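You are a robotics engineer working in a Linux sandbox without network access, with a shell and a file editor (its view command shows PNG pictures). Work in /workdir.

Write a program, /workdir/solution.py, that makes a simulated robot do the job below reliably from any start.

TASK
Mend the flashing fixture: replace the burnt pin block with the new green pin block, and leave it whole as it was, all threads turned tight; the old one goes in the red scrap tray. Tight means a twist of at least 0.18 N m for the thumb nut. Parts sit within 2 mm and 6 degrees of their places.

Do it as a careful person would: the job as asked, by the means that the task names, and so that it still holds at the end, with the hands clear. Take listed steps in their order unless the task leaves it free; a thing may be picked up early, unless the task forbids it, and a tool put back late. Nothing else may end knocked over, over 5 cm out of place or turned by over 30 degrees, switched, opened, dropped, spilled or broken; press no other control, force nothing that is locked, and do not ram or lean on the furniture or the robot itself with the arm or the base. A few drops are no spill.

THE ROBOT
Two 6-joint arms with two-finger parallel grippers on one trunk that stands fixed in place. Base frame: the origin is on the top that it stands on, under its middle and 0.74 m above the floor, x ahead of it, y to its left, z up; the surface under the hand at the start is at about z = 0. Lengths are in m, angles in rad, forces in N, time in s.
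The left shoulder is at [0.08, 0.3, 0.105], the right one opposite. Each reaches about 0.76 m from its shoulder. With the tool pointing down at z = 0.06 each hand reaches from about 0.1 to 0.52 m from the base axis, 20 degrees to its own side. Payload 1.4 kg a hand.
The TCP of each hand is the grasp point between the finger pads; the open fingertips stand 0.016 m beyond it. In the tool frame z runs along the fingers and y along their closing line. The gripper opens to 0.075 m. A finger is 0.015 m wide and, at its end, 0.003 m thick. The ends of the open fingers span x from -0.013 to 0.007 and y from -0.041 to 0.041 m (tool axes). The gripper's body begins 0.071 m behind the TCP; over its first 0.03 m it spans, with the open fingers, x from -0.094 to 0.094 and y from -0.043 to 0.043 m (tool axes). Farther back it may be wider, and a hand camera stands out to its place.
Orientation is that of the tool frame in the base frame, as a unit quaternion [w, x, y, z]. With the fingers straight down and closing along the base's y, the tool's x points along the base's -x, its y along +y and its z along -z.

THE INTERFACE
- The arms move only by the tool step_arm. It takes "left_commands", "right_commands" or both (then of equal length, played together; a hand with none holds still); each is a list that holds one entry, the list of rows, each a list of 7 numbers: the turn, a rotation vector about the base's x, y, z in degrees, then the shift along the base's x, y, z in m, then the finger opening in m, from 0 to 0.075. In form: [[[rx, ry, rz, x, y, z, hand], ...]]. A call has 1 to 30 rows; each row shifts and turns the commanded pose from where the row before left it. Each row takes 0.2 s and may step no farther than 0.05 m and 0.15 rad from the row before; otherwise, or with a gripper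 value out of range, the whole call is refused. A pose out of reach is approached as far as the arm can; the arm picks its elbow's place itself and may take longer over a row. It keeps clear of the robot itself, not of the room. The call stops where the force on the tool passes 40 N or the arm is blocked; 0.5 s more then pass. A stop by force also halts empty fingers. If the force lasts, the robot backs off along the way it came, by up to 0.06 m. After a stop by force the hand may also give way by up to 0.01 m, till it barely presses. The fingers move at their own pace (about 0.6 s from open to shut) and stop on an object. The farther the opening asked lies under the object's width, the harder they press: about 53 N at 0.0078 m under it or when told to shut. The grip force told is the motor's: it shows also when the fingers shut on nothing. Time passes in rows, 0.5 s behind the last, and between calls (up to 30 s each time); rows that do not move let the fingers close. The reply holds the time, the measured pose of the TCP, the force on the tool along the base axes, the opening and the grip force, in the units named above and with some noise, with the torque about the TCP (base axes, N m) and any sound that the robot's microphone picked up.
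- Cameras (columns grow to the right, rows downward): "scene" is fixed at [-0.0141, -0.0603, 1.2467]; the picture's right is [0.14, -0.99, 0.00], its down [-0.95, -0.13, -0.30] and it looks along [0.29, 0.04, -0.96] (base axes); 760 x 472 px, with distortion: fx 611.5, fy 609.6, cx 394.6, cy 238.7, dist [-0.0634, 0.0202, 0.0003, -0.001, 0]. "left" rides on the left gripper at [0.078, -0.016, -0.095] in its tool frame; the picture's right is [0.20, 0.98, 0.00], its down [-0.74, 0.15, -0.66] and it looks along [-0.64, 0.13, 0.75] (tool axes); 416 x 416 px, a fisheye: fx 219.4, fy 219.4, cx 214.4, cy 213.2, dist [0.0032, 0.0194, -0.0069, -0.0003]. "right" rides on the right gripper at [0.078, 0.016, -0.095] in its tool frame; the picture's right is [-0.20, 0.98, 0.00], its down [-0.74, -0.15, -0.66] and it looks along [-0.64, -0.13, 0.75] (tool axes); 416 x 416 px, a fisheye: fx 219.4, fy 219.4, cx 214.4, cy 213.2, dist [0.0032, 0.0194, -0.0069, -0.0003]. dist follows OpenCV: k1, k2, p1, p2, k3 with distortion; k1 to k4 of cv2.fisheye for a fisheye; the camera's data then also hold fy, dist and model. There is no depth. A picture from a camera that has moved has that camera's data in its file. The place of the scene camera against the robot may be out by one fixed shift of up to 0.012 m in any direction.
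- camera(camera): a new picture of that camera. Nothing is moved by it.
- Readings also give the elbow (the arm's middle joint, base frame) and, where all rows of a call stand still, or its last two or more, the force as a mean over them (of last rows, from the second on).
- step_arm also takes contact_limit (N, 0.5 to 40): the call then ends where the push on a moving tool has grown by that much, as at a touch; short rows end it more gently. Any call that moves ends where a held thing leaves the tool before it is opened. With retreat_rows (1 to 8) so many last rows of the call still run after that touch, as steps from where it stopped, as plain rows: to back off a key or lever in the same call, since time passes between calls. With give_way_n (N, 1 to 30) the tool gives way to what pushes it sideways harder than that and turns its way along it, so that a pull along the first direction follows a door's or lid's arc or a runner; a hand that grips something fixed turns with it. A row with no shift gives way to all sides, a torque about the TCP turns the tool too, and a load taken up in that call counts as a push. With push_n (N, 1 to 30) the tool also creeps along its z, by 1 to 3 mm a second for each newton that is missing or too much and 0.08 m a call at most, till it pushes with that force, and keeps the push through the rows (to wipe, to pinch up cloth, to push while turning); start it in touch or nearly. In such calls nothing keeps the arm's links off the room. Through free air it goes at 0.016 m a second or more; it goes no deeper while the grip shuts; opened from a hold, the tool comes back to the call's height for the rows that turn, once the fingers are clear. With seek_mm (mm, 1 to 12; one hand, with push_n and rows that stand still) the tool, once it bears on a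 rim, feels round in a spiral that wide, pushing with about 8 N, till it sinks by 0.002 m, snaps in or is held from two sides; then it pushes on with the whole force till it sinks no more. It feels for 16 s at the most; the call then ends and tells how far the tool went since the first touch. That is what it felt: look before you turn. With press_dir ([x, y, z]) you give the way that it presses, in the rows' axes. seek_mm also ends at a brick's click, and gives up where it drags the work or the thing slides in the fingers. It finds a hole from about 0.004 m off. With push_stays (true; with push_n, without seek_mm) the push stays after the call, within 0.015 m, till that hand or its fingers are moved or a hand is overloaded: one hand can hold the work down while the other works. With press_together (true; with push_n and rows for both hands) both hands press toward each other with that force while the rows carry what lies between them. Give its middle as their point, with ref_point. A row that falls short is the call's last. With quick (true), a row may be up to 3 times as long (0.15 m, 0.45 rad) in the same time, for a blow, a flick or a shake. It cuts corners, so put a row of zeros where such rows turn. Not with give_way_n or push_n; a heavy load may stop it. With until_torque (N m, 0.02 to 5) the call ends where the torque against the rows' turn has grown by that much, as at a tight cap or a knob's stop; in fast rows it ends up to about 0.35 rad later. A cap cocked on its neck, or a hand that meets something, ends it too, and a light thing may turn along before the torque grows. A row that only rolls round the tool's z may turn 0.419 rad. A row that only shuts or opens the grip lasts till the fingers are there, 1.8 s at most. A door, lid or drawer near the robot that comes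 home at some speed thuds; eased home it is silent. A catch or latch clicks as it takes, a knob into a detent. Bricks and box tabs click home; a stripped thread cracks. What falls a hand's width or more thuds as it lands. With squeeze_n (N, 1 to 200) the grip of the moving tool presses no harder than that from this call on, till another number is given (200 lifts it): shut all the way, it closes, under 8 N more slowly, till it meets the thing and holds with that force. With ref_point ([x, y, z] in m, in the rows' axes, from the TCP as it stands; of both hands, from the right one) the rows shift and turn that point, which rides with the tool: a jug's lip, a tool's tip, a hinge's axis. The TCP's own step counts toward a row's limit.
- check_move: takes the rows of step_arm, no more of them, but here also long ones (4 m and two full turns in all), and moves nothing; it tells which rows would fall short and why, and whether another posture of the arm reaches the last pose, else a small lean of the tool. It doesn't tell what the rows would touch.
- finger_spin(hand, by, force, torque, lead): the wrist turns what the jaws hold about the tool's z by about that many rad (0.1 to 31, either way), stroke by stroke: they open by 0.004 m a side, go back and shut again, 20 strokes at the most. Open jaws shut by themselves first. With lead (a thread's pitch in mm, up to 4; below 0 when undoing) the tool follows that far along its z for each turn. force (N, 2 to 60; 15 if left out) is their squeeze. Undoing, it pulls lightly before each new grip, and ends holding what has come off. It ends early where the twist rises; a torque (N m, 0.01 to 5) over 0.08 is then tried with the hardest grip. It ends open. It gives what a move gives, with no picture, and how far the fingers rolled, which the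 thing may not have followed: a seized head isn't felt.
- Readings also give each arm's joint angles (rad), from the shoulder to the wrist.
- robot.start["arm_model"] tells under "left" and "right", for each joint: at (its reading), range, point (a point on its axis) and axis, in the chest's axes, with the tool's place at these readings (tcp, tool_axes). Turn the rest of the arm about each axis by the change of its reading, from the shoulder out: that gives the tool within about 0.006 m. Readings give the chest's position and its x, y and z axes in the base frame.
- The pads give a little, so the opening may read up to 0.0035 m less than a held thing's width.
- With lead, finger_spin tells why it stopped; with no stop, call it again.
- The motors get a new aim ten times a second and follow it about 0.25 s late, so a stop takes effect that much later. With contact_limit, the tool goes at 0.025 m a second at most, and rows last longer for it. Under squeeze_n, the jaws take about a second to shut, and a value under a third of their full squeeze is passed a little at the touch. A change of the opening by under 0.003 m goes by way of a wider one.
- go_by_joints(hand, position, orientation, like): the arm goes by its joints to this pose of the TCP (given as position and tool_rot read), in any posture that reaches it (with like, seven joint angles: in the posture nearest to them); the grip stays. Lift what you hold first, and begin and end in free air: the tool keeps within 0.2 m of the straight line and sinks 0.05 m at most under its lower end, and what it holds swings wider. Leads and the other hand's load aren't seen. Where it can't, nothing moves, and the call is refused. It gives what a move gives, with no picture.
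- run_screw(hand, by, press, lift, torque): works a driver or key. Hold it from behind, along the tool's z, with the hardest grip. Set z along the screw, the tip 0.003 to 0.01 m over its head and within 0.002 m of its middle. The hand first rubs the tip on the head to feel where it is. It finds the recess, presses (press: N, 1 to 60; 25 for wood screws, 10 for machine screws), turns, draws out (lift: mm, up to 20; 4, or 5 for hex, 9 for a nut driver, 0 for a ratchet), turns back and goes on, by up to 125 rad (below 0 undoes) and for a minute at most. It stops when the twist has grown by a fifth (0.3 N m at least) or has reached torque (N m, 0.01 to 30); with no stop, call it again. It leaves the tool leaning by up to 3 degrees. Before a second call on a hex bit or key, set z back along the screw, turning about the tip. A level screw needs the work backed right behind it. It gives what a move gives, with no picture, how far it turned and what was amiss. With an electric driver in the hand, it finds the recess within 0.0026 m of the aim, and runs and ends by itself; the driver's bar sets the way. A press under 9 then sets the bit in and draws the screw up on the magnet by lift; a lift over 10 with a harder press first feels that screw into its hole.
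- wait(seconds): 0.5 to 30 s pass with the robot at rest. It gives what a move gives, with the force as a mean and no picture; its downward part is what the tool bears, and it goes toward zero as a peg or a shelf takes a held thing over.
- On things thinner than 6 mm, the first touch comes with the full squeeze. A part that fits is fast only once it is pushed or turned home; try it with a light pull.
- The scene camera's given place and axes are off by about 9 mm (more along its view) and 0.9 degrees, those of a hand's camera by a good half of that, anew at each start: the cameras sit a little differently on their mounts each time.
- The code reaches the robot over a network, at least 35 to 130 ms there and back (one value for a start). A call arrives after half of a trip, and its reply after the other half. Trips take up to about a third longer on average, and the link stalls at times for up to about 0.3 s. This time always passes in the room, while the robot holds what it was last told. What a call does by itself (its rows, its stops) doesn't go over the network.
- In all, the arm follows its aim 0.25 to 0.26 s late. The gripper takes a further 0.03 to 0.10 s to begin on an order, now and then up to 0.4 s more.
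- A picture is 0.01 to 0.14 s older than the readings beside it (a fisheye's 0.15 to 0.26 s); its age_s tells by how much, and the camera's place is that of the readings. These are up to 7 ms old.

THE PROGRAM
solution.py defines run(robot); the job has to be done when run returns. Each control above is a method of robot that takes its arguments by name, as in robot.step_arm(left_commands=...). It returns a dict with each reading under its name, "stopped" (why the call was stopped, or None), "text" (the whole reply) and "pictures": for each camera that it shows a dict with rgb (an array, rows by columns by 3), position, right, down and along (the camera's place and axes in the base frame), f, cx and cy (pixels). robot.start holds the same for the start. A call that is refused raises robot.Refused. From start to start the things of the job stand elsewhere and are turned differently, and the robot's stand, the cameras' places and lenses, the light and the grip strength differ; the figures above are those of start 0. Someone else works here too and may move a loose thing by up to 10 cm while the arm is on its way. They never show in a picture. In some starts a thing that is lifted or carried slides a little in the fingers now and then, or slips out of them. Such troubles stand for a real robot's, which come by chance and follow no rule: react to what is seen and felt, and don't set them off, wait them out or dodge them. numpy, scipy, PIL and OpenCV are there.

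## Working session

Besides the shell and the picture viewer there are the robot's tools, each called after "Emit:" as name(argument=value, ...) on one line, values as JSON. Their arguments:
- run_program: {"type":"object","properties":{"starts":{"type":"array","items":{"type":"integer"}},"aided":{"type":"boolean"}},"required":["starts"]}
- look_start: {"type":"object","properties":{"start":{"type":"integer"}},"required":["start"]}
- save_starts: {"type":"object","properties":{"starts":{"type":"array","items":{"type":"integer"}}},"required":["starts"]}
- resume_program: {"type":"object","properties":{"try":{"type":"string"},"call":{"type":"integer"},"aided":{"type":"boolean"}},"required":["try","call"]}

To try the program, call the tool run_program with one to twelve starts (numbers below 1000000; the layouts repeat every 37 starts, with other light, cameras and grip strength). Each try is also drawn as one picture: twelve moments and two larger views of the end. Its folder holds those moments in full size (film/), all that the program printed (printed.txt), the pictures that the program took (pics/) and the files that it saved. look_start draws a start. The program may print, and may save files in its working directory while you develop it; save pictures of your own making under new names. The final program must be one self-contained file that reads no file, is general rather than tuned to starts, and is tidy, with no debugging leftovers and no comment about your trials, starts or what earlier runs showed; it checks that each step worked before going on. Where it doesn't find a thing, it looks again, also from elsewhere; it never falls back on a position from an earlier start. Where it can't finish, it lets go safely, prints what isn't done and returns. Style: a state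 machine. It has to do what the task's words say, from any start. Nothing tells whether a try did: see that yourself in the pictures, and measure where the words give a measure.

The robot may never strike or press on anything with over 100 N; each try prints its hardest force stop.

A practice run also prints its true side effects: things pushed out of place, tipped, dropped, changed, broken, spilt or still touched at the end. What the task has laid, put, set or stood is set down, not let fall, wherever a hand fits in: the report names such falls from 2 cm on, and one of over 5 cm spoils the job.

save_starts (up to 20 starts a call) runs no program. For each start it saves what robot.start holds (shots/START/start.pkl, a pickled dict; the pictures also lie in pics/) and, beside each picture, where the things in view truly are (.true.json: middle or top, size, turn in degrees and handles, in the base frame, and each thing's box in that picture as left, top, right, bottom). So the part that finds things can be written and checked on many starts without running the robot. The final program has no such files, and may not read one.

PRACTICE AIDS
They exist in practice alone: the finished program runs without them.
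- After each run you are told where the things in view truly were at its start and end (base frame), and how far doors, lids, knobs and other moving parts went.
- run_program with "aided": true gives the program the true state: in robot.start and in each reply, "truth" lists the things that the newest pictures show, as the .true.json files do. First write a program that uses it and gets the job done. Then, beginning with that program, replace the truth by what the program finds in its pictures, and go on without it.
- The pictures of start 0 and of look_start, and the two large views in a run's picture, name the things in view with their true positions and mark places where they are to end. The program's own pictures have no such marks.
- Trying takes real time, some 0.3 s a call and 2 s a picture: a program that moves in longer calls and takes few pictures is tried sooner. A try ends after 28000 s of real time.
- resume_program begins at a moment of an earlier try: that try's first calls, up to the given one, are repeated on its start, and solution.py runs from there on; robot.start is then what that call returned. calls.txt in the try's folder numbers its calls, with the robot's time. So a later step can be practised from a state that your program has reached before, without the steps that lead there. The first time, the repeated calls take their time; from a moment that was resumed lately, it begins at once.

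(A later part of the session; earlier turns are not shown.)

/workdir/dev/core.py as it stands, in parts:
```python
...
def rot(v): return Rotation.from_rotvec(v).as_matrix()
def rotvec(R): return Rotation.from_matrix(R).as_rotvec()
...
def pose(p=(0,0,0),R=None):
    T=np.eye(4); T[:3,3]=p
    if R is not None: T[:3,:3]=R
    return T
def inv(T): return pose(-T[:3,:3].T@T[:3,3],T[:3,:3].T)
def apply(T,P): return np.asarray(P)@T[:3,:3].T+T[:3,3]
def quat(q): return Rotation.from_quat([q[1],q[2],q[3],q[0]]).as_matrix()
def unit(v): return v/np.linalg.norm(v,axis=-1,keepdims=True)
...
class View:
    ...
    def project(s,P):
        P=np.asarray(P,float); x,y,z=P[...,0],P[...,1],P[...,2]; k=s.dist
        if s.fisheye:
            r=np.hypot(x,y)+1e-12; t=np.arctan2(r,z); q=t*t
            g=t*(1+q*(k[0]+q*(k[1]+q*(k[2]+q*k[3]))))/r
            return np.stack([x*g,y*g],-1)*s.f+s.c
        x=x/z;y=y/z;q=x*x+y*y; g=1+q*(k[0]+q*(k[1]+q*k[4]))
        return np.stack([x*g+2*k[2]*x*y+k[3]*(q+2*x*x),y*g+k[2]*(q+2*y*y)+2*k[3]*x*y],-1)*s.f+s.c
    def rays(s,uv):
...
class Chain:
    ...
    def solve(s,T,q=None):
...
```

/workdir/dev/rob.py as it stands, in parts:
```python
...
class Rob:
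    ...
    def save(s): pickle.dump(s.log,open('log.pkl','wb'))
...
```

View /workdir/v/a.png

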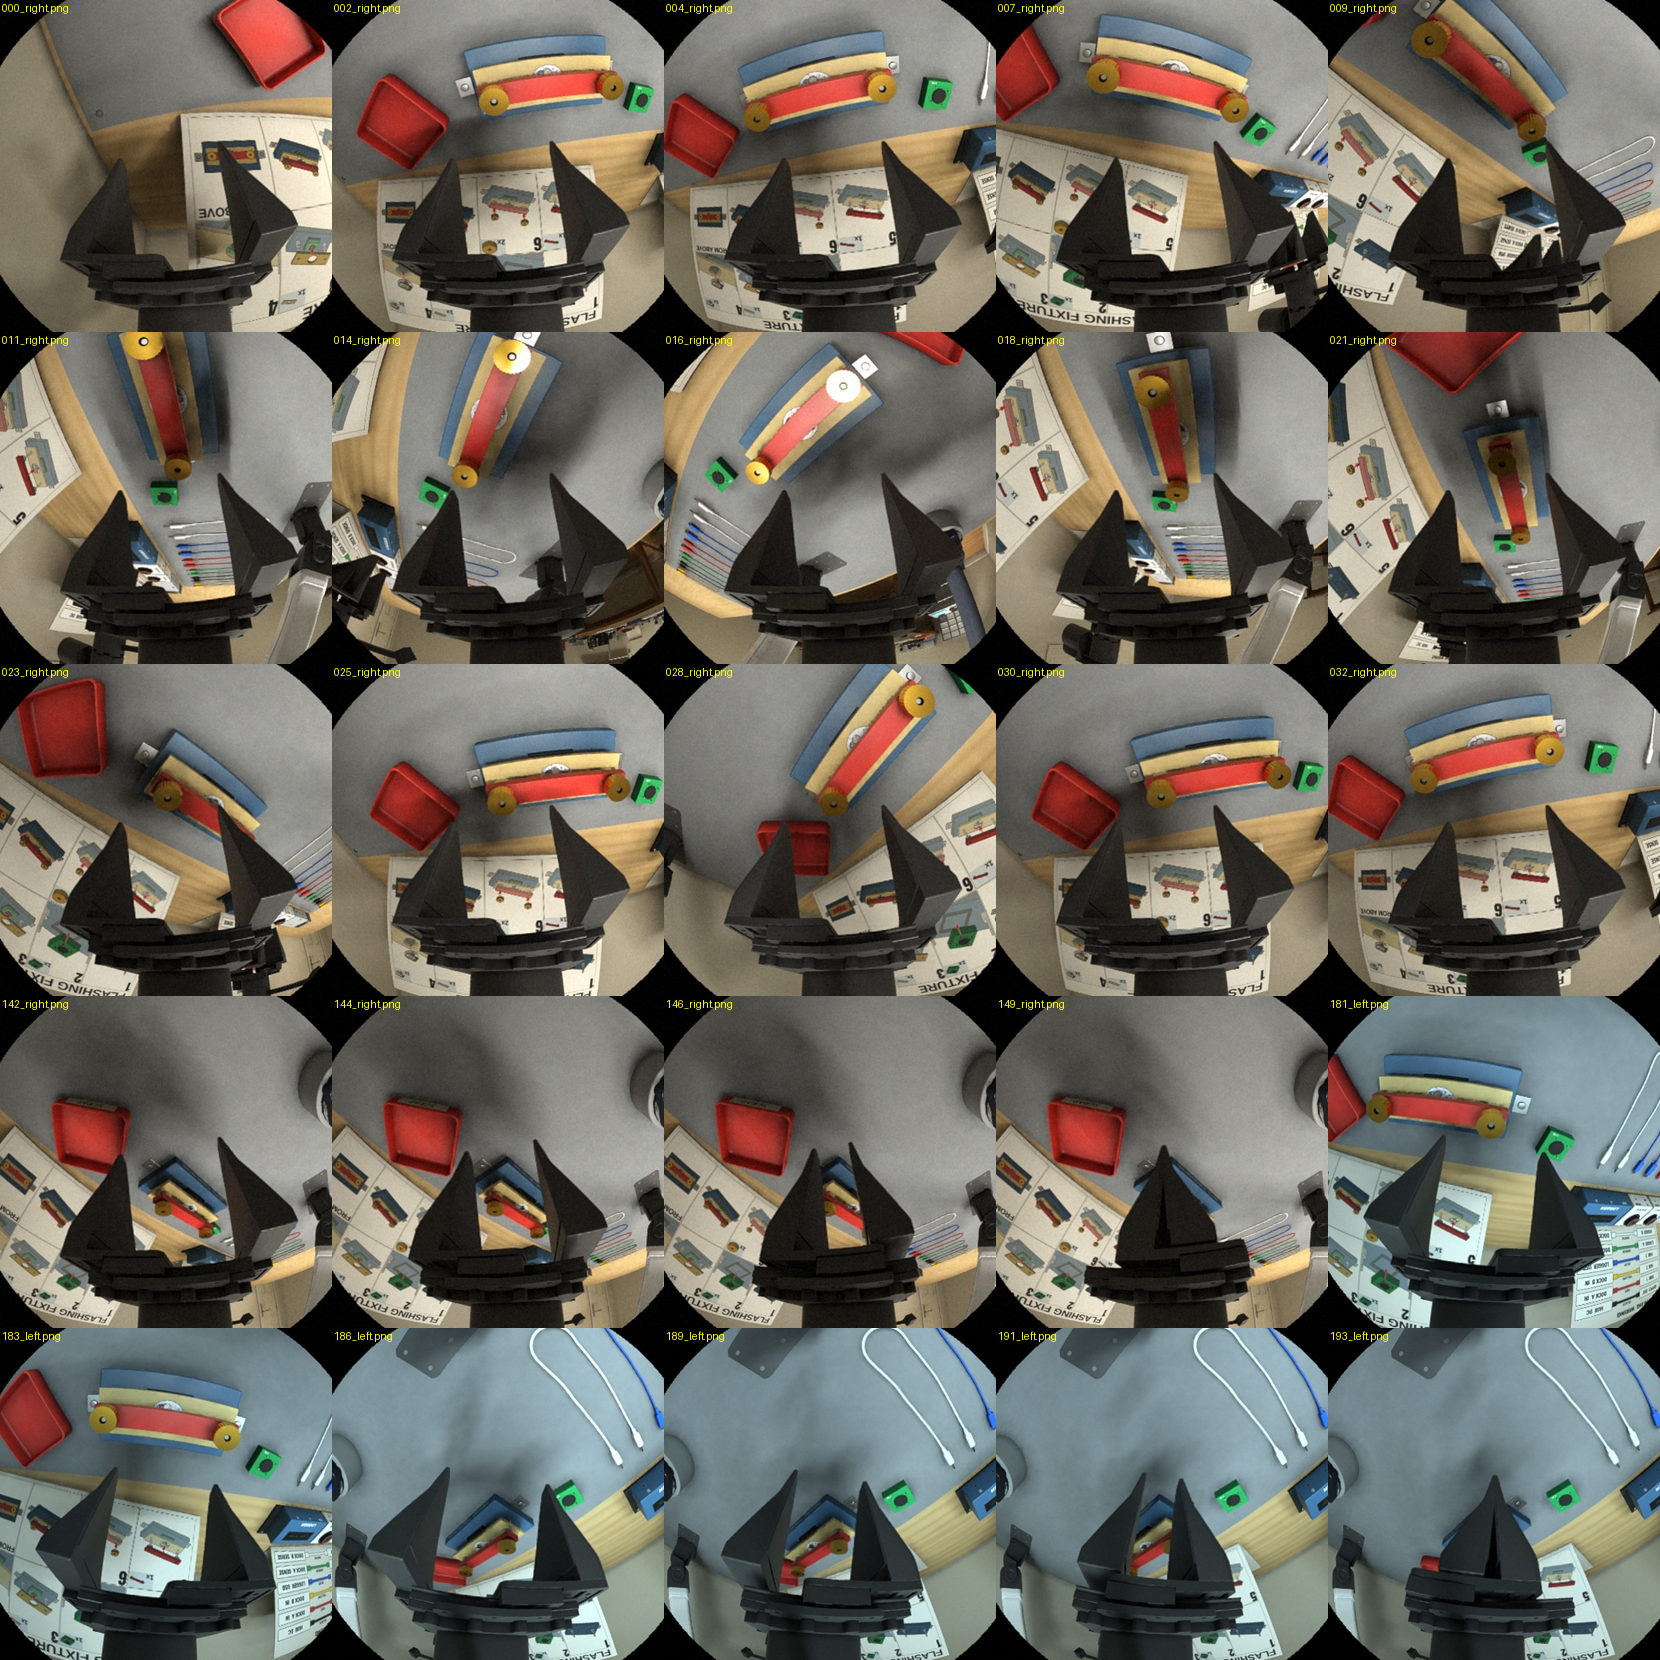

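```bash
cd /workdir/dev; cat > vis.py <<'E'
from core import *
from scipy.ndimage import gaussian_filter1d
MM=1e-3
class Box:
    def __init__(s,half,z0,z1,at=(0,0),bevel=0.,drawn=True):
        s.lo=np.array([at[0]-half[0],at[1]-half[1],z0]); s.hi=np.array([at[0]+half[0],at[1]+half[1],z1]); s.bevel=bevel; s.drawn=drawn
        P,D,A,B=[],[],[],[]; E=np.eye(3)
        for k in range(3):
            i,j=(k+1)%3,(k+2)%3; L=s.hi[k]-s.lo[k]; n=max(1,int(L/.002)-1)
            for si in(-1,1):
                for sj in(-1,1):
                    p=np.zeros((n,3)); p[:,k]=s.lo[k]+L*(np.arange(n)+1)/(n+1)
                    p[:,i]=(s.lo,s.hi)[si>0][i]; p[:,j]=(s.lo,s.hi)[sj>0][j]
                    P.append(p); D+=[E[k]]*n; A+=[E[i]*si]*n; B+=[E[j]*sj]*n
        s.P,s.D,s.A,s.B=np.vstack(P),np.array(D),np.array(A),np.array(B)
    def edges(s,eye):
        v=unit(eye-s.P); a=(v*s.A).sum(1); b=(v*s.B).sum(1)
        n=unit(np.cross(s.D,v)); n*=np.sign((n*(s.A+s.B)).sum(1))[:,None]
        rim=(a>0)!=(b>0); crease=(a>.15)&(b>.15)
        P=s.P+s.bevel*(np.where(rim[:,None],n,unit(s.A+s.B))-s.A-s.B)
        k=rim|crease
        return P[k],s.D[k],n[k],rim[k]
    def hides(s,eye,P,grow):
        d=P-eye; d=np.where(np.abs(d)<1e-9,1e-9,d)
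        a=(s.lo-grow-eye)/d; b=(s.hi+grow-eye)/d
        t0=np.minimum(a,b).max(1); t1=np.maximum(a,b).min(1)
        return (t0<t1)&(t0<1)&(t1>0)
class Cylinder:
    def __init__(s,r,z0,z1,at=(0,0),drawn=True):
        s.r,s.z0,s.z1,s.at,s.drawn=r,z0,z1,np.array([at[0],at[1],0.]),drawn
        a=np.linspace(0,2*np.pi,max(12,int(2*np.pi*r/.0015)),endpoint=False)
        s.U=np.column_stack([np.cos(a),np.sin(a),0*a]); s.D=np.cross([0,0,1],s.U)
    def edges(s,eye):
        out=[]
        for z,up in((s.z1,1),(s.z0,-1)):
            P=s.at+s.U*s.r+[0,0,z]; v=unit(eye-P); a=(v*s.U).sum(1); b=v[:,2]*up
            n=unit(np.cross(s.D,v)); n*=np.sign((n*(s.U+[0,0,up])).sum(1))[:,None]
            rim=(a>0)!=(b>0); k=rim|((a>.15)&(b>.15))
            out.append((P[k],s.D[k],n[k],rim[k]))
        e=(eye-s.at)[:2]; d=np.linalg.norm(e)
        if d>2*s.r:
            z=np.arange(s.z0+.001,s.z1-.0005,.002)
            for sg in(-1,1):
                a=np.arctan2(e[1],e[0])+sg*np.arccos(s.r/d); u=np.array([np.cos(a),np.sin(a),0])
                out.append((s.at+u*s.r+np.outer(z,[0,0,1]),np.tile([0,0,1.],(len(z),1)),np.tile(u,(len(z),1)),np.ones(len(z),bool)))
        return [np.concatenate(x) for x in zip(*out)]
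    def hides(s,eye,P,grow):
        d=P-eye; e=eye-s.at; dz=np.where(np.abs(d[:,2])<1e-9,1e-9,d[:,2])
        a=(s.z0-grow-e[2])/dz; b=(s.z1+grow-e[2])/dz
        t0=np.maximum(np.minimum(a,b),0); t1=np.minimum(np.maximum(a,b),1)
        t=np.clip(-(d[:,:2]@e[:2])/((d[:,:2]**2).sum(1)+1e-12),t0,t1)
        return (t0<t1)&(np.linalg.norm(e[:2]+t[:,None]*d[:,:2],axis=1)<s.r+grow)
class Shape:
    def __init__(s,hue,*solids): s.hue,s.solids=hue,solids

BASE=Shape('blue',Box((.045,.08),0,.018,bevel=.0015))
PLATE=Shape('tan',Box((.025,.072),0,.006))
BRIDGE=Shape('red',Box((.011,.07),.008,.019))
NUT=Shape('tan',Cylinder(.013,0,.014))
HUES={'blue':(140,45,.12),'tan':(-75,35,.2),'red':(-5,35,.35),'green':(-150,35,.3)}

class Picture(View):
    def __init__(s,pic):
        super().__init__(pic)
        img=s.rgb.astype(np.float32)
        s.free=cv2.erode((cv2.dilate(img.max(2),np.ones((5,5)))>-1).astype(np.uint8),np.ones((3,3)))>0
        u,v=np.meshgrid(np.arange(s.w),np.arange(s.h))
        s.free=(u>2)&(v>2)&(u<s.w-3)&(v<s.h-3)
        if s.fisheye: s.free&=np.hypot(u-s.c[0],v-s.c[1])<228
        uv=np.stack([u[::4,::4],v[::4,::4]],-1)[s.free[::4,::4]]
        d=s.rays(uv)@s.told[:3,:3].T; P=s.told[:3,3]-d*s.told[2,3]/np.minimum(d[:,2:],-1e-3)
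        c=cv2.blur(img,(3,3))[uv[:,1],uv[:,0]]
        k=(P[:,0]>0)&(P[:,0]<.43)&(np.abs(P[:,1])<.45)&(c.min(1)>45)&(c.max(1)<240)
        c=c[k] if k.sum()>50 else c
        ab=np.log((c[:,[0,2]]+1)/(c[:,1:2]+1)); m=np.median(ab,0)
        for w in(.2,.1,.05):
            g=np.exp(-((ab-m)**2).sum(1)/(2*w*w))+1e-9; m=g@ab/g.sum()
        s.level=float(g@c[:,1]/g.sum())
        s.img=img/np.exp([m[0],0,m[1]]).astype(np.float32)/s.level
        L=np.log(cv2.GaussianBlur(s.img,(0,0),.7)+.06)
        s.a,s.b=L[...,0]-L[...,1],L[...,2]-L[...,1]
        s.maps={}
    def hue(s,name):
        if name not in s.maps:
            mid,wide,least=HUES[name]
            off=np.abs((np.degrees(np.arctan2(s.b,s.a))-mid+180)%360-180)
            s.maps[name]=(np.clip((wide-off)/15+.5,0,1)*np.clip(np.hypot(s.a,s.b)/least-.5,0,1)).astype(np.float32)
        return s.maps[name]
    def sample(s,img,uv):
        uv=uv.astype(np.float32)
        return cv2.remap(img,uv[...,0],uv[...,1],cv2.INTER_LINEAR,borderMode=cv2.BORDER_REPLICATE)
    def sees(s,uv):
        i=np.clip(np.round(uv).astype(int),0,[s.w-1,s.h-1]); return s.free[i[...,1],i[...,0]]

def outline(pic,T,parts,others=()):
    """Visible edge points of parts [(shape, pose in the frame T)], T: frame to camera."""
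    eye=inv(T)[:3,3]; out=[]
    solids=[(so,inv(A)) for sh,A in list(parts)+list(others) for so in sh.solids]; i=-1
    for j,(sh,A) in enumerate(parts):
        for so in sh.solids:
            i+=1
            if not so.drawn: continue
            P,D,N,rim=so.edges(apply(inv(A),eye)); P=apply(A,P); D=D@A[:3,:3].T; N=N@A[:3,:3].T
            Q=P+unit(eye-P)*.003; ok=np.ones(len(P),bool)
            for k,(o,B) in enumerate(solids):
                if k!=i: ok&=~o.hides(apply(B,eye),apply(B,Q),.0008)
            out.append((P[ok],D[ok],N[ok],rim[ok],np.full(ok.sum(),j)))
    P,D,N,rim,who=[np.concatenate(x) for x in zip(*out)]
    uv=pic.project(apply(T,P)); t=pic.project(apply(T,P+D*1e-4))-uv
    n=unit(np.column_stack([-t[:,1],t[:,0]])+1e-12); n*=np.where((n*(pic.project(apply(T,P+N*1e-4))-uv)).sum(1)<0,-1,1)[:,None]
    k=pic.sees(uv)
    return P[k],uv[k],n[k],rim[k],who[k]

def find_edges(pic,uv,n,rim,hues,reach):
    off=np.arange(-reach-3,reach+3.01,.5); pts=uv[:,None]+off[:,None]*n[:,None]
    c=pic.sample(pic.img,pts)
    g=gaussian_filter1d(c,1.2,axis=1,order=1)*2
    lum=g.mean(2); g=np.sqrt(lum**2+3*((g-lum[...,None])**2).mean(2))
    m=np.zeros(g.shape,np.float32)
    for h in set(hues): m[hues==h]=pic.sample(pic.hue(h),pts[hues==h])
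    inside=(m[:,2:-10]+m[:,3:-9])/2; outside=(m[:,10:-2]+m[:,9:-3])/2
    G=g[:,6:-6]; peak=(G>=g[:,5:-7])&(G>g[:,7:-5])&pic.sees(pts[:,2:-10])&pic.sees(pts[:,10:-2])
    fit=np.where(rim[:,None],(.1+inside)*(1.15-outside),(.1+inside)*(.15+outside)*.5)
    score=peak*fit*np.minimum(G,.15)/.15*np.exp(-.5*(off[6:-6]/reach)**2)*(G>.02)
    j=score.argmax(1); i=np.arange(len(j)); a,b,c=g[i,j+5],g[i,j+6],g[i,j+7]
    return off[j+6]+.25*(a-c)/np.minimum(a-2*b+c,-1e-9)*(score[i,j]>0),score[i,j]

def nudge(T,x,pivot): return T@pose(pivot+x[:3]-rot(x[3:])@pivot,rot(x[3:]))
def fit(pic,T0,parts,others=(),sigma=(.01,)*3+(.1,)*3,reaches=(10,6,3,2),pivot=np.zeros(3),start=None):
    x=np.zeros(6) if start is None else start.copy(); prior=np.diag(1/np.array(sigma)**2)
    hues=np.array([sh.hue for sh,_ in parts])
    for reach in reaches:
        P,uv,n,rim,who=outline(pic,nudge(T0,x,pivot),parts,others)
        if reach>3: P,uv,n,rim,who=[a[rim] for a in(P,uv,n,rim,who)]
        if len(P)<8: return T0,0,None
        d,score=find_edges(pic,uv,n,rim,hues[who],reach); goal=(uv*n).sum(1)+d
        err=lambda x:(pic.project(apply(nudge(T0,x,pivot),P))*n).sum(1)-goal
        e=err(x); J=np.column_stack([(err(x+1e-5*u)-e)/1e-5 for u in np.eye(6)])
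        for width in reach*np.array([1,.6,.4,.3,.25,.25]):
            w=np.minimum(score*3,1)/(1+(e/width)**2)**2/max(.7,reach/2)**2/2
            H=J.T@(J*w[:,None])+prior
            x=x-np.linalg.solve(H,J.T@(w*e)+prior@x); e=err(x)
    good=(np.abs(e)<1)&(score>.05)
    pic.last=dict(uv=uv,n=n,d=d,e=e,good=good,who=who,rim=rim,P=P,score=score)
    return nudge(T0,x,pivot),good[rim].mean(),H
def draw(pic,lasts,S=3):
    im=cv2.resize(pic.rgb,None,fx=S,fy=S,interpolation=cv2.INTER_CUBIC)
    for L in lasts:
        for uv,n,d,e,g in zip(L['uv'],L['n'],L['d'],L['e'],L['good']):
            p=(uv+n*(d+e)+.5)*S-.5; cv2.circle(im,tuple(np.round(p).astype(int).tolist()),1,(0,255,0) if g else (255,0,255),-1)
    return im
E
cat > t3.py <<'E'
from vis import *
import pickle,sys,time
from PIL import Image
np.set_printoptions(precision=2,suppress=True,linewidth=200)
def views(run):
    log=pickle.load(open(f'../runs/{run}/log.pkl','rb')); out=[]
    for e in log:
        r=e[-1]
        if 'left_position' in r: last=r
        if e[0]=='camera' and e[1]['camera']!='scene': out.append((e[1]['camera'],r['pictures'][e[1]['camera']],last))
    return log[0][1],out
PARTS=[(BASE,pose()),(PLATE,pose([0,0,.034])),(BRIDGE,pose([0,0,.04])),(NUT,pose([0,.056,.059])),(NUT,pose([0,-.056,.059]))]
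if __name__=='__main__':
  data={}
  for run,F in(('004_start1',[.3,.04,0]),('004_start2',[.3,-.01,0])):
    st,vs=views(run); ims=[]; corr={'left':np.eye(4),'right':np.eye(4)}; data[run]=[]
    for i,(h,p,r) in enumerate(vs):
        if r[h+'_position'][0]<.22: continue
        t=time.time(); pic=Picture(p); T0=inv(pic.told)@pose(F)
        T,q,H=fit(pic,T0,PARTS,reaches=(25,16,10,6,3,2,2),pivot=np.array([0,0,.05]))
        C=pose(F)@inv(T); tool=pose(r[h+'_position'],quat(r[h+'_tool_rot'])); true=C@inv(pic.told)@tool
        print(i,h,round(q,2),(true[:3,3]-tool[:3,3])*1000,np.degrees(rotvec(true[:3,:3]@tool[:3,:3].T)),np.sqrt(np.diag(np.linalg.inv(H)))*[1e3,1e3,1e3,57,57,57],round(pic.last['e'][pic.last['good']].std(),2),round(time.time()-t,2))
        data[run].append((h,C,pic.told,r,q,H))
        if i<14 or i>60: ims.append(draw(pic,[pic.last],2)[:520])
    if run=='004_start1': Image.fromarray(np.vstack([np.hstack(ims[k:k+2]) for k in(0,4,8,20)])).save('../v/a.png')
    data[run]=(st,F,data[run])
  pickle.dump(data,open('kin.pkl','wb'))
E
python3 t3.py
```

```text
0 right 0.8 [ 0.02  4.8  -1.15] [-0.93 -2.47 -0.22] [0.11 0.16 0.28 0.24 0.15 0.11] 0.36 0.1
1 right 0.79 [-0.23  4.93 -1.46] [-0.82 -2.59 -0.41] [0.11 0.18 0.28 0.32 0.15 0.13] 0.39 0.11
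2 right 0.85 [-0.89  3.96 -0.82] [-0.8  -2.26 -0.82] [0.1  0.16 0.26 0.27 0.14 0.12] 0.42 0.1
3 right 0.89 [-2.55  3.84 -1.18] [-0.75 -2.12 -0.79] [0.11 0.15 0.29 0.27 0.15 0.13] 0.4 0.08
4 right 0.85 [-2.01  2.95 -1.68] [-0.46 -1.77 -0.61] [0.09 0.21 0.36 0.28 0.18 0.11] 0.27 0.07
5 right 0.86 [-1.16  3.64 -2.65] [-0.84 -1.67 -0.59] [0.08 0.17 0.31 0.27 0.18 0.1 ] 0.32 0.08
6 right 0.8 [0.27 0.19 0.99] [-1.29 -1.25 -0.45] [0.09 0.34 0.32 0.39 0.22 0.11] 0.35 0.08
7 right 0.84 [-3.86  3.33 -1.15] [-0.66 -1.65 -0.09] [0.1  0.15 0.29 0.19 0.18 0.1 ] 0.38 0.08
8 right 0.85 [-0.88  2.76  0.06] [-0.48 -1.96 -0.24] [0.11 0.23 0.37 0.22 0.22 0.11] 0.37 0.09
9 right 0.73 [-2.19  4.25  0.46] [-0.59 -2.82  0.16] [0.21 0.23 0.46 0.27 0.23 0.16] 0.45 0.13
10 right 0.76 [-0.33  4.77 -2.1 ] [-1.29 -2.52  0.02] [0.13 0.16 0.28 0.26 0.16 0.14] 0.35 0.13
11 right 0.86 [ 0.63  3.47 -2.04] [-1.23 -2.82  0.27] [0.1  0.17 0.27 0.32 0.13 0.13] 0.37 0.13
12 right 0.76 [ 1.57  3.58 -1.61] [-1.1  -2.67 -0.73] [0.13 0.17 0.27 0.27 0.16 0.14] 0.37 0.13
13 right 0.79 [ 1.44  3.57 -1.59] [-0.86 -2.72 -0.66] [0.11 0.18 0.28 0.32 0.15 0.13] 0.38 0.1
14 right 0.81 [-0.15  4.43 -1.42] [-0.85 -2.74 -0.48] [0.11 0.18 0.27 0.31 0.15 0.13] 0.39 0.14
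15 right 0.8 [-0.17  4.2  -1.71] [-0.83 -2.65 -0.45] [0.11 0.17 0.27 0.31 0.15 0.13] 0.38 0.13
16 right 0.8 [-0.8   4.73 -1.48] [-0.93 -2.68 -0.42] [0.11 0.18 0.28 0.32 0.15 0.13] 0.39 0.12
17 right 0.8 [-1.14  4.89 -1.71] [-0.85 -2.63 -0.29] [0.11 0.17 0.28 0.31 0.15 0.13] 0.37 0.13
18 right 0.82 [-1.16  5.15 -1.5 ] [-0.68 -2.72 -0.27] [0.11 0.17 0.27 0.3  0.15 0.12] 0.38 0.11
19 right 0.82 [-1.25  5.21 -1.58] [-0.78 -2.68 -0.27] [0.11 0.18 0.28 0.3  0.15 0.12] 0.38 0.08
20 right 0.79 [-0.4   4.85 -2.26] [-0.97 -2.63 -0.4 ] [0.11 0.18 0.27 0.3  0.15 0.13] 0.37 0.07
21 right 0.8 [-0.13  4.03 -2.7 ] [-1.   -2.53 -0.4 ] [0.11 0.18 0.27 0.31 0.15 0.13] 0.39 0.08
22 right 0.8 [-0.3   4.18 -2.47] [-1.13 -2.58 -0.44] [0.11 0.18 0.27 0.33 0.15 0.13] 0.38 0.09
23 right 0.81 [ 0.49  3.5  -2.85] [-1.06 -2.45 -0.55] [0.11 0.18 0.27 0.31 0.15 0.13] 0.4 0.1
24 right 0.8 [ 0.62  3.57 -2.86] [-0.94 -2.51 -0.52] [0.11 0.17 0.27 0.31 0.15 0.13] 0.39 0.1
25 right 0.8 [ 0.65  3.66 -2.96] [-0.96 -2.48 -0.52] [0.11 0.18 0.27 0.31 0.15 0.13] 0.39 0.09
26 right 0.76 [ 0.96  3.27 -2.92] [-0.91 -2.49 -0.5 ] [0.11 0.17 0.27 0.3  0.15 0.14] 0.39 0.08
27 right 0.79 [-0.12  3.6  -3.13] [-1.1  -2.4  -0.45] [0.12 0.18 0.28 0.32 0.15 0.14] 0.41 0.08
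28 right 0.8 [-0.64  4.52 -2.35] [-1.   -2.51 -0.38] [0.11 0.18 0.27 0.31 0.15 0.13] 0.4 0.08
29 right 0.8 [-1.07  4.79 -1.79] [-0.73 -2.57 -0.27] [0.11 0.17 0.28 0.31 0.15 0.13] 0.4 0.09
30 right 0.76 [-0.16  4.15 -1.78] [-0.84 -2.55 -0.42] [0.11 0.18 0.27 0.31 0.15 0.13] 0.36 0.08
31 right 0.78 [-0.23  4.32 -1.82] [-0.85 -2.63 -0.39] [0.11 0.17 0.28 0.3  0.15 0.13] 0.37 0.09
32 right 0.79 [ 0.57  3.78 -1.58] [-0.84 -2.63 -0.53] [0.11 0.18 0.28 0.31 0.15 0.13] 0.38 0.1
33 right 0.79 [ 0.46  3.52 -1.54] [-0.67 -2.6  -0.49] [0.11 0.17 0.28 0.3  0.15 0.13] 0.39 0.08
34 right 0.79 [ 0.69  3.95 -1.59] [-0.93 -2.66 -0.55] [0.11 0.18 0.28 0.31 0.15 0.13] 0.38 0.08
35 right 0.8 [ 0.33  4.17 -1.85] [-0.88 -2.61 -0.46] [0.11 0.17 0.28 0.31 0.15 0.13] 0.38 0.09
36 right 0.79 [-0.24  4.57 -2.83] [-0.89 -2.52 -0.33] [0.11 0.17 0.27 0.31 0.15 0.13] 0.4 0.08
37 right 0.79 [-0.31  4.57 -2.87] [-0.91 -2.53 -0.35] [0.11 0.17 0.28 0.31 0.15 0.13] 0.39 0.08
38 right 0.81 [-0.84  4.7  -3.03] [-0.93 -2.49 -0.24] [0.11 0.18 0.28 0.31 0.16 0.14] 0.42 0.08
39 right 0.78 [-1.57  4.86 -2.71] [-0.93 -2.48 -0.16] [0.12 0.18 0.28 0.32 0.16 0.14] 0.4 0.09
40 right 0.79 [-1.41  4.96 -2.71] [-0.91 -2.5  -0.19] [0.11 0.17 0.27 0.31 0.15 0.14] 0.4 0.08
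41 right 0.78 [-1.2   5.29 -2.52] [-0.93 -2.48 -0.19] [0.12 0.18 0.28 0.32 0.15 0.14] 0.4 0.09
42 right 0.78 [-1.3   4.99 -2.77] [-0.88 -2.48 -0.2 ] [0.12 0.18 0.27 0.31 0.15 0.14] 0.39 0.09
43 right 0.77 [-1.    4.35 -2.69] [-0.95 -2.43 -0.23] [0.12 0.18 0.27 0.31 0.15 0.14] 0.39 0.07
44 right 0.78 [-0.71  4.62 -2.07] [-0.87 -2.57 -0.35] [0.11 0.18 0.28 0.32 0.15 0.14] 0.38 0.07
45 right 0.77 [-0.3   4.32 -1.67] [-0.93 -2.61 -0.41] [0.11 0.18 0.28 0.32 0.15 0.13] 0.39 0.07
46 right 0.8 [-0.26  4.1  -1.38] [-0.87 -2.67 -0.47] [0.11 0.18 0.28 0.32 0.15 0.13] 0.39 0.07
47 right 0.79 [-0.21  4.47 -1.62] [-0.9  -2.65 -0.41] [0.11 0.17 0.28 0.31 0.15 0.13] 0.38 0.07
48 right 0.79 [-0.11  4.46 -2.36] [-0.88 -2.6  -0.44] [0.11 0.18 0.28 0.32 0.15 0.13] 0.4 0.08
49 right 0.82 [ 0.06  4.56 -1.78] [-0.91 -2.67 -0.46] [0.11 0.17 0.28 0.31 0.15 0.13] 0.38 0.08
50 right 0.8 [-0.19  4.48 -1.71] [-0.86 -2.62 -0.39] [0.11 0.18 0.29 0.31 0.16 0.13] 0.39 0.08
51 right 0.79 [-0.    4.18 -1.59] [-0.81 -2.64 -0.42] [0.12 0.18 0.29 0.31 0.16 0.13] 0.38 0.07
52 right 0.79 [ 0.07  4.93 -1.16] [-0.76 -2.69 -0.38] [0.11 0.18 0.29 0.32 0.15 0.13] 0.39 0.07
53 right 0.77 [-0.28  4.54 -1.99] [-0.95 -2.55 -0.42] [0.11 0.18 0.28 0.32 0.15 0.14] 0.37 0.07
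54 right 0.8 [-0.38  4.06 -2.48] [-0.97 -2.46 -0.37] [0.11 0.18 0.27 0.32 0.15 0.14] 0.39 0.07
55 right 0.81 [-0.43  4.31 -2.32] [-0.95 -2.53 -0.35] [0.11 0.18 0.27 0.32 0.15 0.14] 0.41 0.08
56 right 0.79 [-0.24  4.41 -2.37] [-0.98 -2.55 -0.36] [0.11 0.18 0.27 0.32 0.15 0.14] 0.4 0.08
57 right 0.81 [ 0.06  4.22 -2.64] [-0.99 -2.5  -0.43] [0.11 0.17 0.26 0.31 0.15 0.13] 0.38 0.07
58 right 0.81 [ 0.13  4.09 -2.71] [-0.9  -2.52 -0.4 ] [0.11 0.19 0.27 0.32 0.15 0.14] 0.41 0.07
59 right 0.8 [ 0.24  4.09 -2.7 ] [-0.95 -2.51 -0.4 ] [0.11 0.18 0.27 0.32 0.15 0.14] 0.41 0.07
60 right 0.78 [-0.16  4.3  -2.82] [-0.9  -2.49 -0.35] [0.11 0.18 0.27 0.31 0.15 0.13] 0.4 0.07
61 right 0.8 [-0.14  4.18 -2.72] [-0.87 -2.52 -0.38] [0.11 0.17 0.27 0.31 0.15 0.13] 0.41 0.07
66 left 0.91 [-0.25  6.59 -1.13] [ 1.04  0.18 -1.5 ] [0.12 0.15 0.3  0.22 0.15 0.11] 0.35 0.09
67 left 0.89 [ 0.99  6.96 -2.29] [ 0.99 -0.31 -1.4 ] [0.11 0.17 0.29 0.29 0.16 0.11] 0.34 0.11
68 left 0.92 [ 3.55  7.97 -1.33] [ 1.1   0.03 -0.9 ] [0.1  0.16 0.27 0.24 0.17 0.1 ] 0.31 0.1
69 left 0.91 [ 6.07  5.16 -2.65] [ 1.22 -0.   -0.9 ] [0.1  0.17 0.28 0.24 0.18 0.1 ] 0.31 0.11
70 left 0.91 [ 8.1   2.43 -2.7 ] [ 0.79 -0.1  -0.92] [0.07 0.22 0.26 0.27 0.16 0.09] 0.22 0.1
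71 left 0.88 [ 6.11  1.57 -4.29] [ 1.14  0.39 -1.01] [0.08 0.23 0.28 0.29 0.17 0.09] 0.24 0.1
72 left 0.88 [ 4.62  0.25 -3.89] [ 1.36  0.45 -0.92] [0.09 0.2  0.27 0.27 0.19 0.09] 0.26 0.1
73 left 0.9 [ 4.68  3.02 -2.76] [ 1.37  0.15 -1.52] [0.1  0.14 0.26 0.18 0.18 0.09] 0.34 0.11
74 left 0.92 [ 6.    2.5  -2.37] [ 0.83  0.17 -1.12] [0.09 0.19 0.31 0.18 0.19 0.1 ] 0.3 0.11
75 left 0.76 [ 4.11  5.88 -0.97] [ 0.95 -0.23 -1.46] [0.19 0.18 0.41 0.21 0.21 0.14] 0.39 0.11
76 left 0.79 [-0.18  7.02 -2.03] [ 1.38  0.22 -1.48] [0.14 0.17 0.27 0.23 0.17 0.13] 0.39 0.08
77 left 0.92 [-4.13  5.86 -2.69] [ 1.05  0.36 -1.7 ] [0.11 0.18 0.26 0.33 0.14 0.14] 0.38 0.08
78 left 0.8 [ 1.36  8.01 -2.03] [ 1.17  0.06 -0.89] [0.15 0.16 0.28 0.23 0.17 0.14] 0.41 0.09
79 left 0.88 [ 1.26  8.02 -1.73] [ 1.   -0.28 -1.22] [0.11 0.17 0.29 0.31 0.16 0.12] 0.33 0.08
0 right 0.58 [-4.03 -0.3   5.55] [ 2.29 -2.31 -2.55] [0.19 0.72 0.65 0.83 0.23 0.23] 0.39 0.1
1 right 0.45 [-5.27 -1.08  4.04] [ 2.6  -1.76 -2.28] [0.27 0.82 0.84 1.09 0.31 0.33] 0.44 0.1
2 right 0.57 [-8.18 -3.19  3.08] [ 3.79 -1.67 -2.68] [0.17 0.62 0.56 0.78 0.24 0.2 ] 0.43 0.1
3 right 0.55 [-16.84   1.72   0.23] [ 2.79 -2.04 -2.61] [0.19 0.63 0.53 0.85 0.23 0.3 ] 0.36 0.1
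4 right 0.6 [-17.43   0.35  -0.8 ] [ 2.56 -1.36 -2.71] [0.16 0.54 0.51 0.71 0.23 0.21] 0.4 0.1
5 right 0.86 [-18.05  13.63  -0.93] [ 0.77 -1.55 -3.15] [0.1  0.24 0.36 0.35 0.2  0.12] 0.42 0.07
6 right 0.84 [-16.95   9.6    0.44] [ 1.57 -1.95 -3.18] [0.08 0.17 0.37 0.28 0.23 0.11] 0.34 0.07
7 right 0.85 [-19.38  15.8    2.66] [ 2.45 -1.44 -1.9 ] [0.13 0.14 0.3  0.19 0.17 0.12] 0.41 0.08
8 right 0.81 [-15.16  14.71   1.51] [ 2.05 -2.21 -2.72] [0.13 0.2  0.37 0.23 0.22 0.12] 0.39 0.08
9 right 0.66 [-12.07  19.    -0.8 ] [ 2.47 -2.98 -2.27] [0.2  0.21 0.46 0.27 0.26 0.14] 0.37 0.07
10 right 0.76 [-4.32 18.99  0.3 ] [ 2.62 -3.02 -2.31] [0.17 0.19 0.36 0.35 0.23 0.16] 0.48 0.07
11 right 0.82 [ 0.93 13.35  3.81] [ 3.72 -3.53 -1.86] [0.11 0.18 0.34 0.36 0.18 0.13] 0.37 0.07
12 right 0.41 [-2.87  3.1   2.67] [ 2.4  -2.86 -3.07] [0.2  0.53 0.45 0.71 0.22 0.23] 0.39 0.07
13 right 0.53 [-3.91  1.45  4.06] [ 3.15 -1.86 -2.45] [0.23 0.48 0.77 0.96 0.29 0.29] 0.46 0.07
14 right 0.52 [-4.78  1.82  4.03] [ 3.03 -1.81 -2.34] [0.22 0.45 0.74 0.93 0.29 0.27] 0.44 0.07
15 right 0.55 [-5.21 -1.29  4.61] [ 3.36 -1.47 -2.14] [0.24 1.08 0.74 1.01 0.28 0.26] 0.42 0.07
16 right 0.51 [-5.13 -5.12  3.71] [ 3.94 -1.31 -1.94] [0.23 0.86 0.7  0.99 0.29 0.26] 0.43 0.08
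17 right 0.55 [-5.49 -3.4   4.42] [ 2.92 -1.66 -2.25] [0.24 0.84 0.75 1.01 0.28 0.28] 0.45 0.07
18 right 0.57 [-5.7  -4.69  4.63] [ 4.05 -1.71 -1.91] [0.21 0.78 0.67 0.88 0.25 0.23] 0.43 0.1
19 right 0.55 [-5.57 -3.75  4.17] [ 3.51 -1.74 -2.04] [0.23 0.77 0.71 0.94 0.27 0.26] 0.44 0.1
20 right 0.59 [-5.31  2.    3.22] [ 2.92 -1.78 -2.36] [0.22 0.46 0.73 0.97 0.3  0.28] 0.47 0.1
21 right 0.56 [-4.24  1.77  2.8 ] [ 3.15 -1.49 -2.26] [0.2  0.5  0.66 0.89 0.27 0.25] 0.45 0.1
22 right 0.56 [-4.46  2.33  2.72] [ 2.53 -1.83 -2.46] [0.21 0.44 0.71 0.87 0.28 0.26] 0.49 0.1
23 right 0.53 [-3.94  2.16  3.13] [ 2.07 -1.84 -2.68] [0.21 0.43 0.69 0.77 0.28 0.25] 0.46 0.1
24 right 0.51 [-3.39 -1.63  3.74] [ 2.5  -1.95 -2.69] [0.26 0.87 0.82 1.03 0.3  0.31] 0.47 0.1
25 right 0.5 [-4.21  2.95  1.51] [ 1.72 -2.38 -3.15] [0.23 0.45 0.68 0.83 0.25 0.29] 0.45 0.1
26 right 0.5 [-4.19  3.44  1.26] [ 1.37 -2.37 -3.29] [0.22 0.47 0.64 0.83 0.24 0.29] 0.43 0.1
27 right 0.48 [-4.56 -1.06  1.57] [ 1.26 -2.41 -3.19] [0.26 0.81 0.7  0.91 0.25 0.3 ] 0.48 0.08
28 right 0.48 [-5.45 -1.29  1.71] [ 1.58 -2.44 -2.93] [0.26 0.99 0.72 1.   0.24 0.33] 0.46 0.07
29 right 0.46 [-5.57 -1.02  1.73] [ 1.15 -2.28 -3.16] [0.25 0.85 0.7  0.96 0.25 0.29] 0.45 0.07
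30 right 0.49 [-5.62  1.    2.19] [ 1.31 -2.42 -3.15] [0.27 1.05 0.74 0.97 0.25 0.32] 0.46 0.07
31 right 0.5 [-4.69  2.02  3.68] [ 2.82 -1.82 -2.44] [0.24 0.45 0.78 0.94 0.31 0.29] 0.45 0.07
32 right 0.51 [-4.23  1.91  3.37] [ 2.51 -1.94 -2.61] [0.23 0.51 0.76 0.93 0.29 0.29] 0.45 0.07
33 right 0.55 [-3.77  0.63  3.67] [ 3.73 -1.44 -2.36] [0.22 0.46 0.73 0.91 0.31 0.25] 0.45 0.07
34 right 0.52 [-4.14  1.89  4.21] [ 2.63 -1.95 -2.61] [0.23 0.55 0.75 0.93 0.28 0.28] 0.43 0.07
35 right 0.55 [-4.14  1.5   4.23] [ 3.53 -1.47 -2.29] [0.23 0.44 0.73 0.89 0.3  0.25] 0.44 0.07
36 right 0.51 [-4.84  2.65  3.11] [ 2.   -1.83 -2.62] [0.23 0.6  0.73 0.9  0.3  0.31] 0.46 0.07
37 right 0.46 [-4.79 -1.59  2.22] [ 1.05 -2.23 -3.06] [0.29 1.04 0.82 1.12 0.28 0.37] 0.48 0.07
38 right 0.47 [-5.32 -0.52  1.56] [ 1.53 -2.37 -2.82] [0.28 1.12 0.77 0.93 0.26 0.31] 0.45 0.07
39 right 0.47 [-5.43 -3.44  1.31] [ 1.7  -2.32 -2.87] [0.24 0.78 0.67 0.93 0.25 0.3 ] 0.46 0.07
40 right 0.46 [-5.96 -3.61  2.28] [ 2.17 -2.18 -2.46] [0.3  0.95 0.86 1.1  0.3  0.36] 0.46 0.07
41 right 0.45 [-5.6  -1.03  1.43] [ 1.07 -2.29 -3.07] [0.26 0.92 0.7  0.96 0.25 0.3 ] 0.43 0.08
42 right 0.45 [-5.29  0.8   1.47] [ 1.   -2.27 -3.06] [0.25 0.85 0.7  1.   0.25 0.32] 0.45 0.08
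43 right 0.47 [-6.02  3.73  0.5 ] [ 1.22 -2.27 -3.02] [0.23 0.5  0.67 0.89 0.24 0.29] 0.45 0.07
44 right 0.53 [-4.8   3.87  2.12] [ 1.19 -2.39 -3.19] [0.22 0.59 0.67 0.88 0.24 0.29] 0.47 0.07
45 right 0.49 [-5.18  2.3   3.33] [ 2.3  -2.23 -2.7 ] [0.24 0.44 0.76 0.83 0.27 0.3 ] 0.43 0.07
46 right 0.55 [-4.1   2.03  3.99] [ 2.31 -1.91 -2.61] [0.22 0.45 0.73 0.85 0.29 0.26] 0.47 0.07
47 right 0.57 [-4.07  1.87  3.71] [ 2.71 -1.79 -2.54] [0.22 0.46 0.74 0.92 0.29 0.27] 0.48 0.07
48 right 0.54 [-4.58  1.38  4.12] [ 3.13 -2.01 -2.38] [0.22 0.49 0.74 0.95 0.29 0.29] 0.47 0.07
49 right 0.57 [-3.74 -0.15  3.86] [ 4.43 -1.35 -2.21] [0.22 0.55 0.7  0.9  0.3  0.24] 0.45 0.08
50 right 0.6 [-4.12  1.84  4.48] [ 2.75 -1.62 -2.52] [0.23 0.45 0.76 0.96 0.3  0.28] 0.48 0.07
51 right 0.55 [-4.16  1.22  3.89] [ 3.34 -1.69 -2.4 ] [0.23 0.52 0.78 1.01 0.31 0.3 ] 0.5 0.07
52 right 0.56 [-3.84  1.26  4.09] [ 3.26 -1.51 -2.44] [0.22 0.48 0.73 0.93 0.3  0.26] 0.47 0.08
53 right 0.58 [-4.45  1.63  4.89] [ 3.08 -1.47 -2.35] [0.22 0.47 0.72 0.9  0.27 0.25] 0.43 0.07
54 right 0.51 [-4.71  2.44  3.72] [ 2.5  -2.06 -2.55] [0.23 0.43 0.74 0.85 0.3  0.28] 0.43 0.07
55 right 0.51 [-4.5   2.19  3.56] [ 2.28 -1.97 -2.59] [0.22 0.41 0.72 0.86 0.29 0.27] 0.43 0.07
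56 right 0.5 [-4.8   2.77  3.53] [ 2.27 -2.15 -2.59] [0.23 0.41 0.74 0.82 0.28 0.28] 0.41 0.07
57 right 0.5 [-4.71  2.34  3.35] [ 2.27 -2.08 -2.62] [0.22 0.42 0.72 0.81 0.28 0.28] 0.4 0.07
58 right 0.52 [-4.66  1.86  3.62] [ 2.34 -2.07 -2.61] [0.23 0.42 0.72 0.82 0.28 0.28] 0.45 0.07
59 right 0.51 [-4.14  3.99  2.19] [ 1.16 -2.31 -3.3 ] [0.23 0.51 0.68 0.83 0.25 0.27] 0.46 0.07
60 right 0.53 [-4.35  3.79  2.37] [ 1.25 -2.34 -3.24] [0.23 0.53 0.69 0.89 0.24 0.29] 0.48 0.08
61 right 0.49 [-4.87  2.75  3.01] [ 1.95 -2.13 -2.74] [0.25 0.48 0.78 0.94 0.28 0.33] 0.46 0.08
66 left 0.89 [-4.39 -2.98 -2.25] [ 0.63  0.35 -2.09] [0.13 0.16 0.33 0.25 0.16 0.12] 0.38 0.08
67 left 0.9 [-4.32 -2.15 -3.65] [ 0.6   0.38 -2.09] [0.12 0.19 0.3  0.33 0.16 0.13] 0.39 0.08
68 left 0.92 [-3.54  1.61 -4.46] [ 1.29  0.38 -1.47] [0.11 0.16 0.26 0.24 0.14 0.11] 0.32 0.07
69 left 0.89 [-2.62  3.64 -6.43] [ 1.6   0.09 -1.5 ] [0.11 0.14 0.27 0.23 0.16 0.11] 0.34 0.07
70 left 0.94 [ 0.11  5.67 -6.11] [ 1.27 -0.24 -1.47] [0.08 0.16 0.25 0.21 0.16 0.09] 0.24 0.07
71 left 0.89 [ 2.97  5.84 -6.79] [ 0.82 -0.17 -1.56] [0.07 0.21 0.25 0.27 0.16 0.09] 0.23 0.07
72 left 0.87 [ 3.96  5.58 -5.71] [ 0.78 -0.04 -1.64] [0.08 0.2  0.27 0.26 0.18 0.09] 0.22 0.07
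73 left 0.85 [-2.34  4.89 -6.29] [ 1.54 -0.31 -2.12] [0.1  0.14 0.25 0.18 0.16 0.09] 0.31 0.08
74 left 0.92 [-1.42  4.55 -4.07] [ 0.6  -0.33 -1.78] [0.1  0.19 0.31 0.17 0.19 0.1 ] 0.29 0.08
75 left 0.77 [-5.26  1.76 -1.9 ] [ 1.17 -0.1  -2.1 ] [0.21 0.19 0.43 0.21 0.2  0.14] 0.38 0.08
76 left 0.8 [-4.69 -2.32 -3.82] [ 0.84  0.51 -2.09] [0.15 0.16 0.27 0.25 0.19 0.14] 0.39 0.08
77 left 0.88 [-3.03 -4.61 -3.67] [ 0.22  0.57 -2.35] [0.11 0.17 0.27 0.31 0.14 0.13] 0.33 0.08
78 left 0.83 [-3.22 -1.69 -3.34] [ 0.72  0.33 -1.42] [0.14 0.17 0.27 0.26 0.18 0.14] 0.38 0.07
79 left 0.9 [-2.62 -1.35 -3.84] [ 0.66  0.2  -1.83] [0.12 0.19 0.29 0.32 0.16 0.13] 0.36 0.08
```

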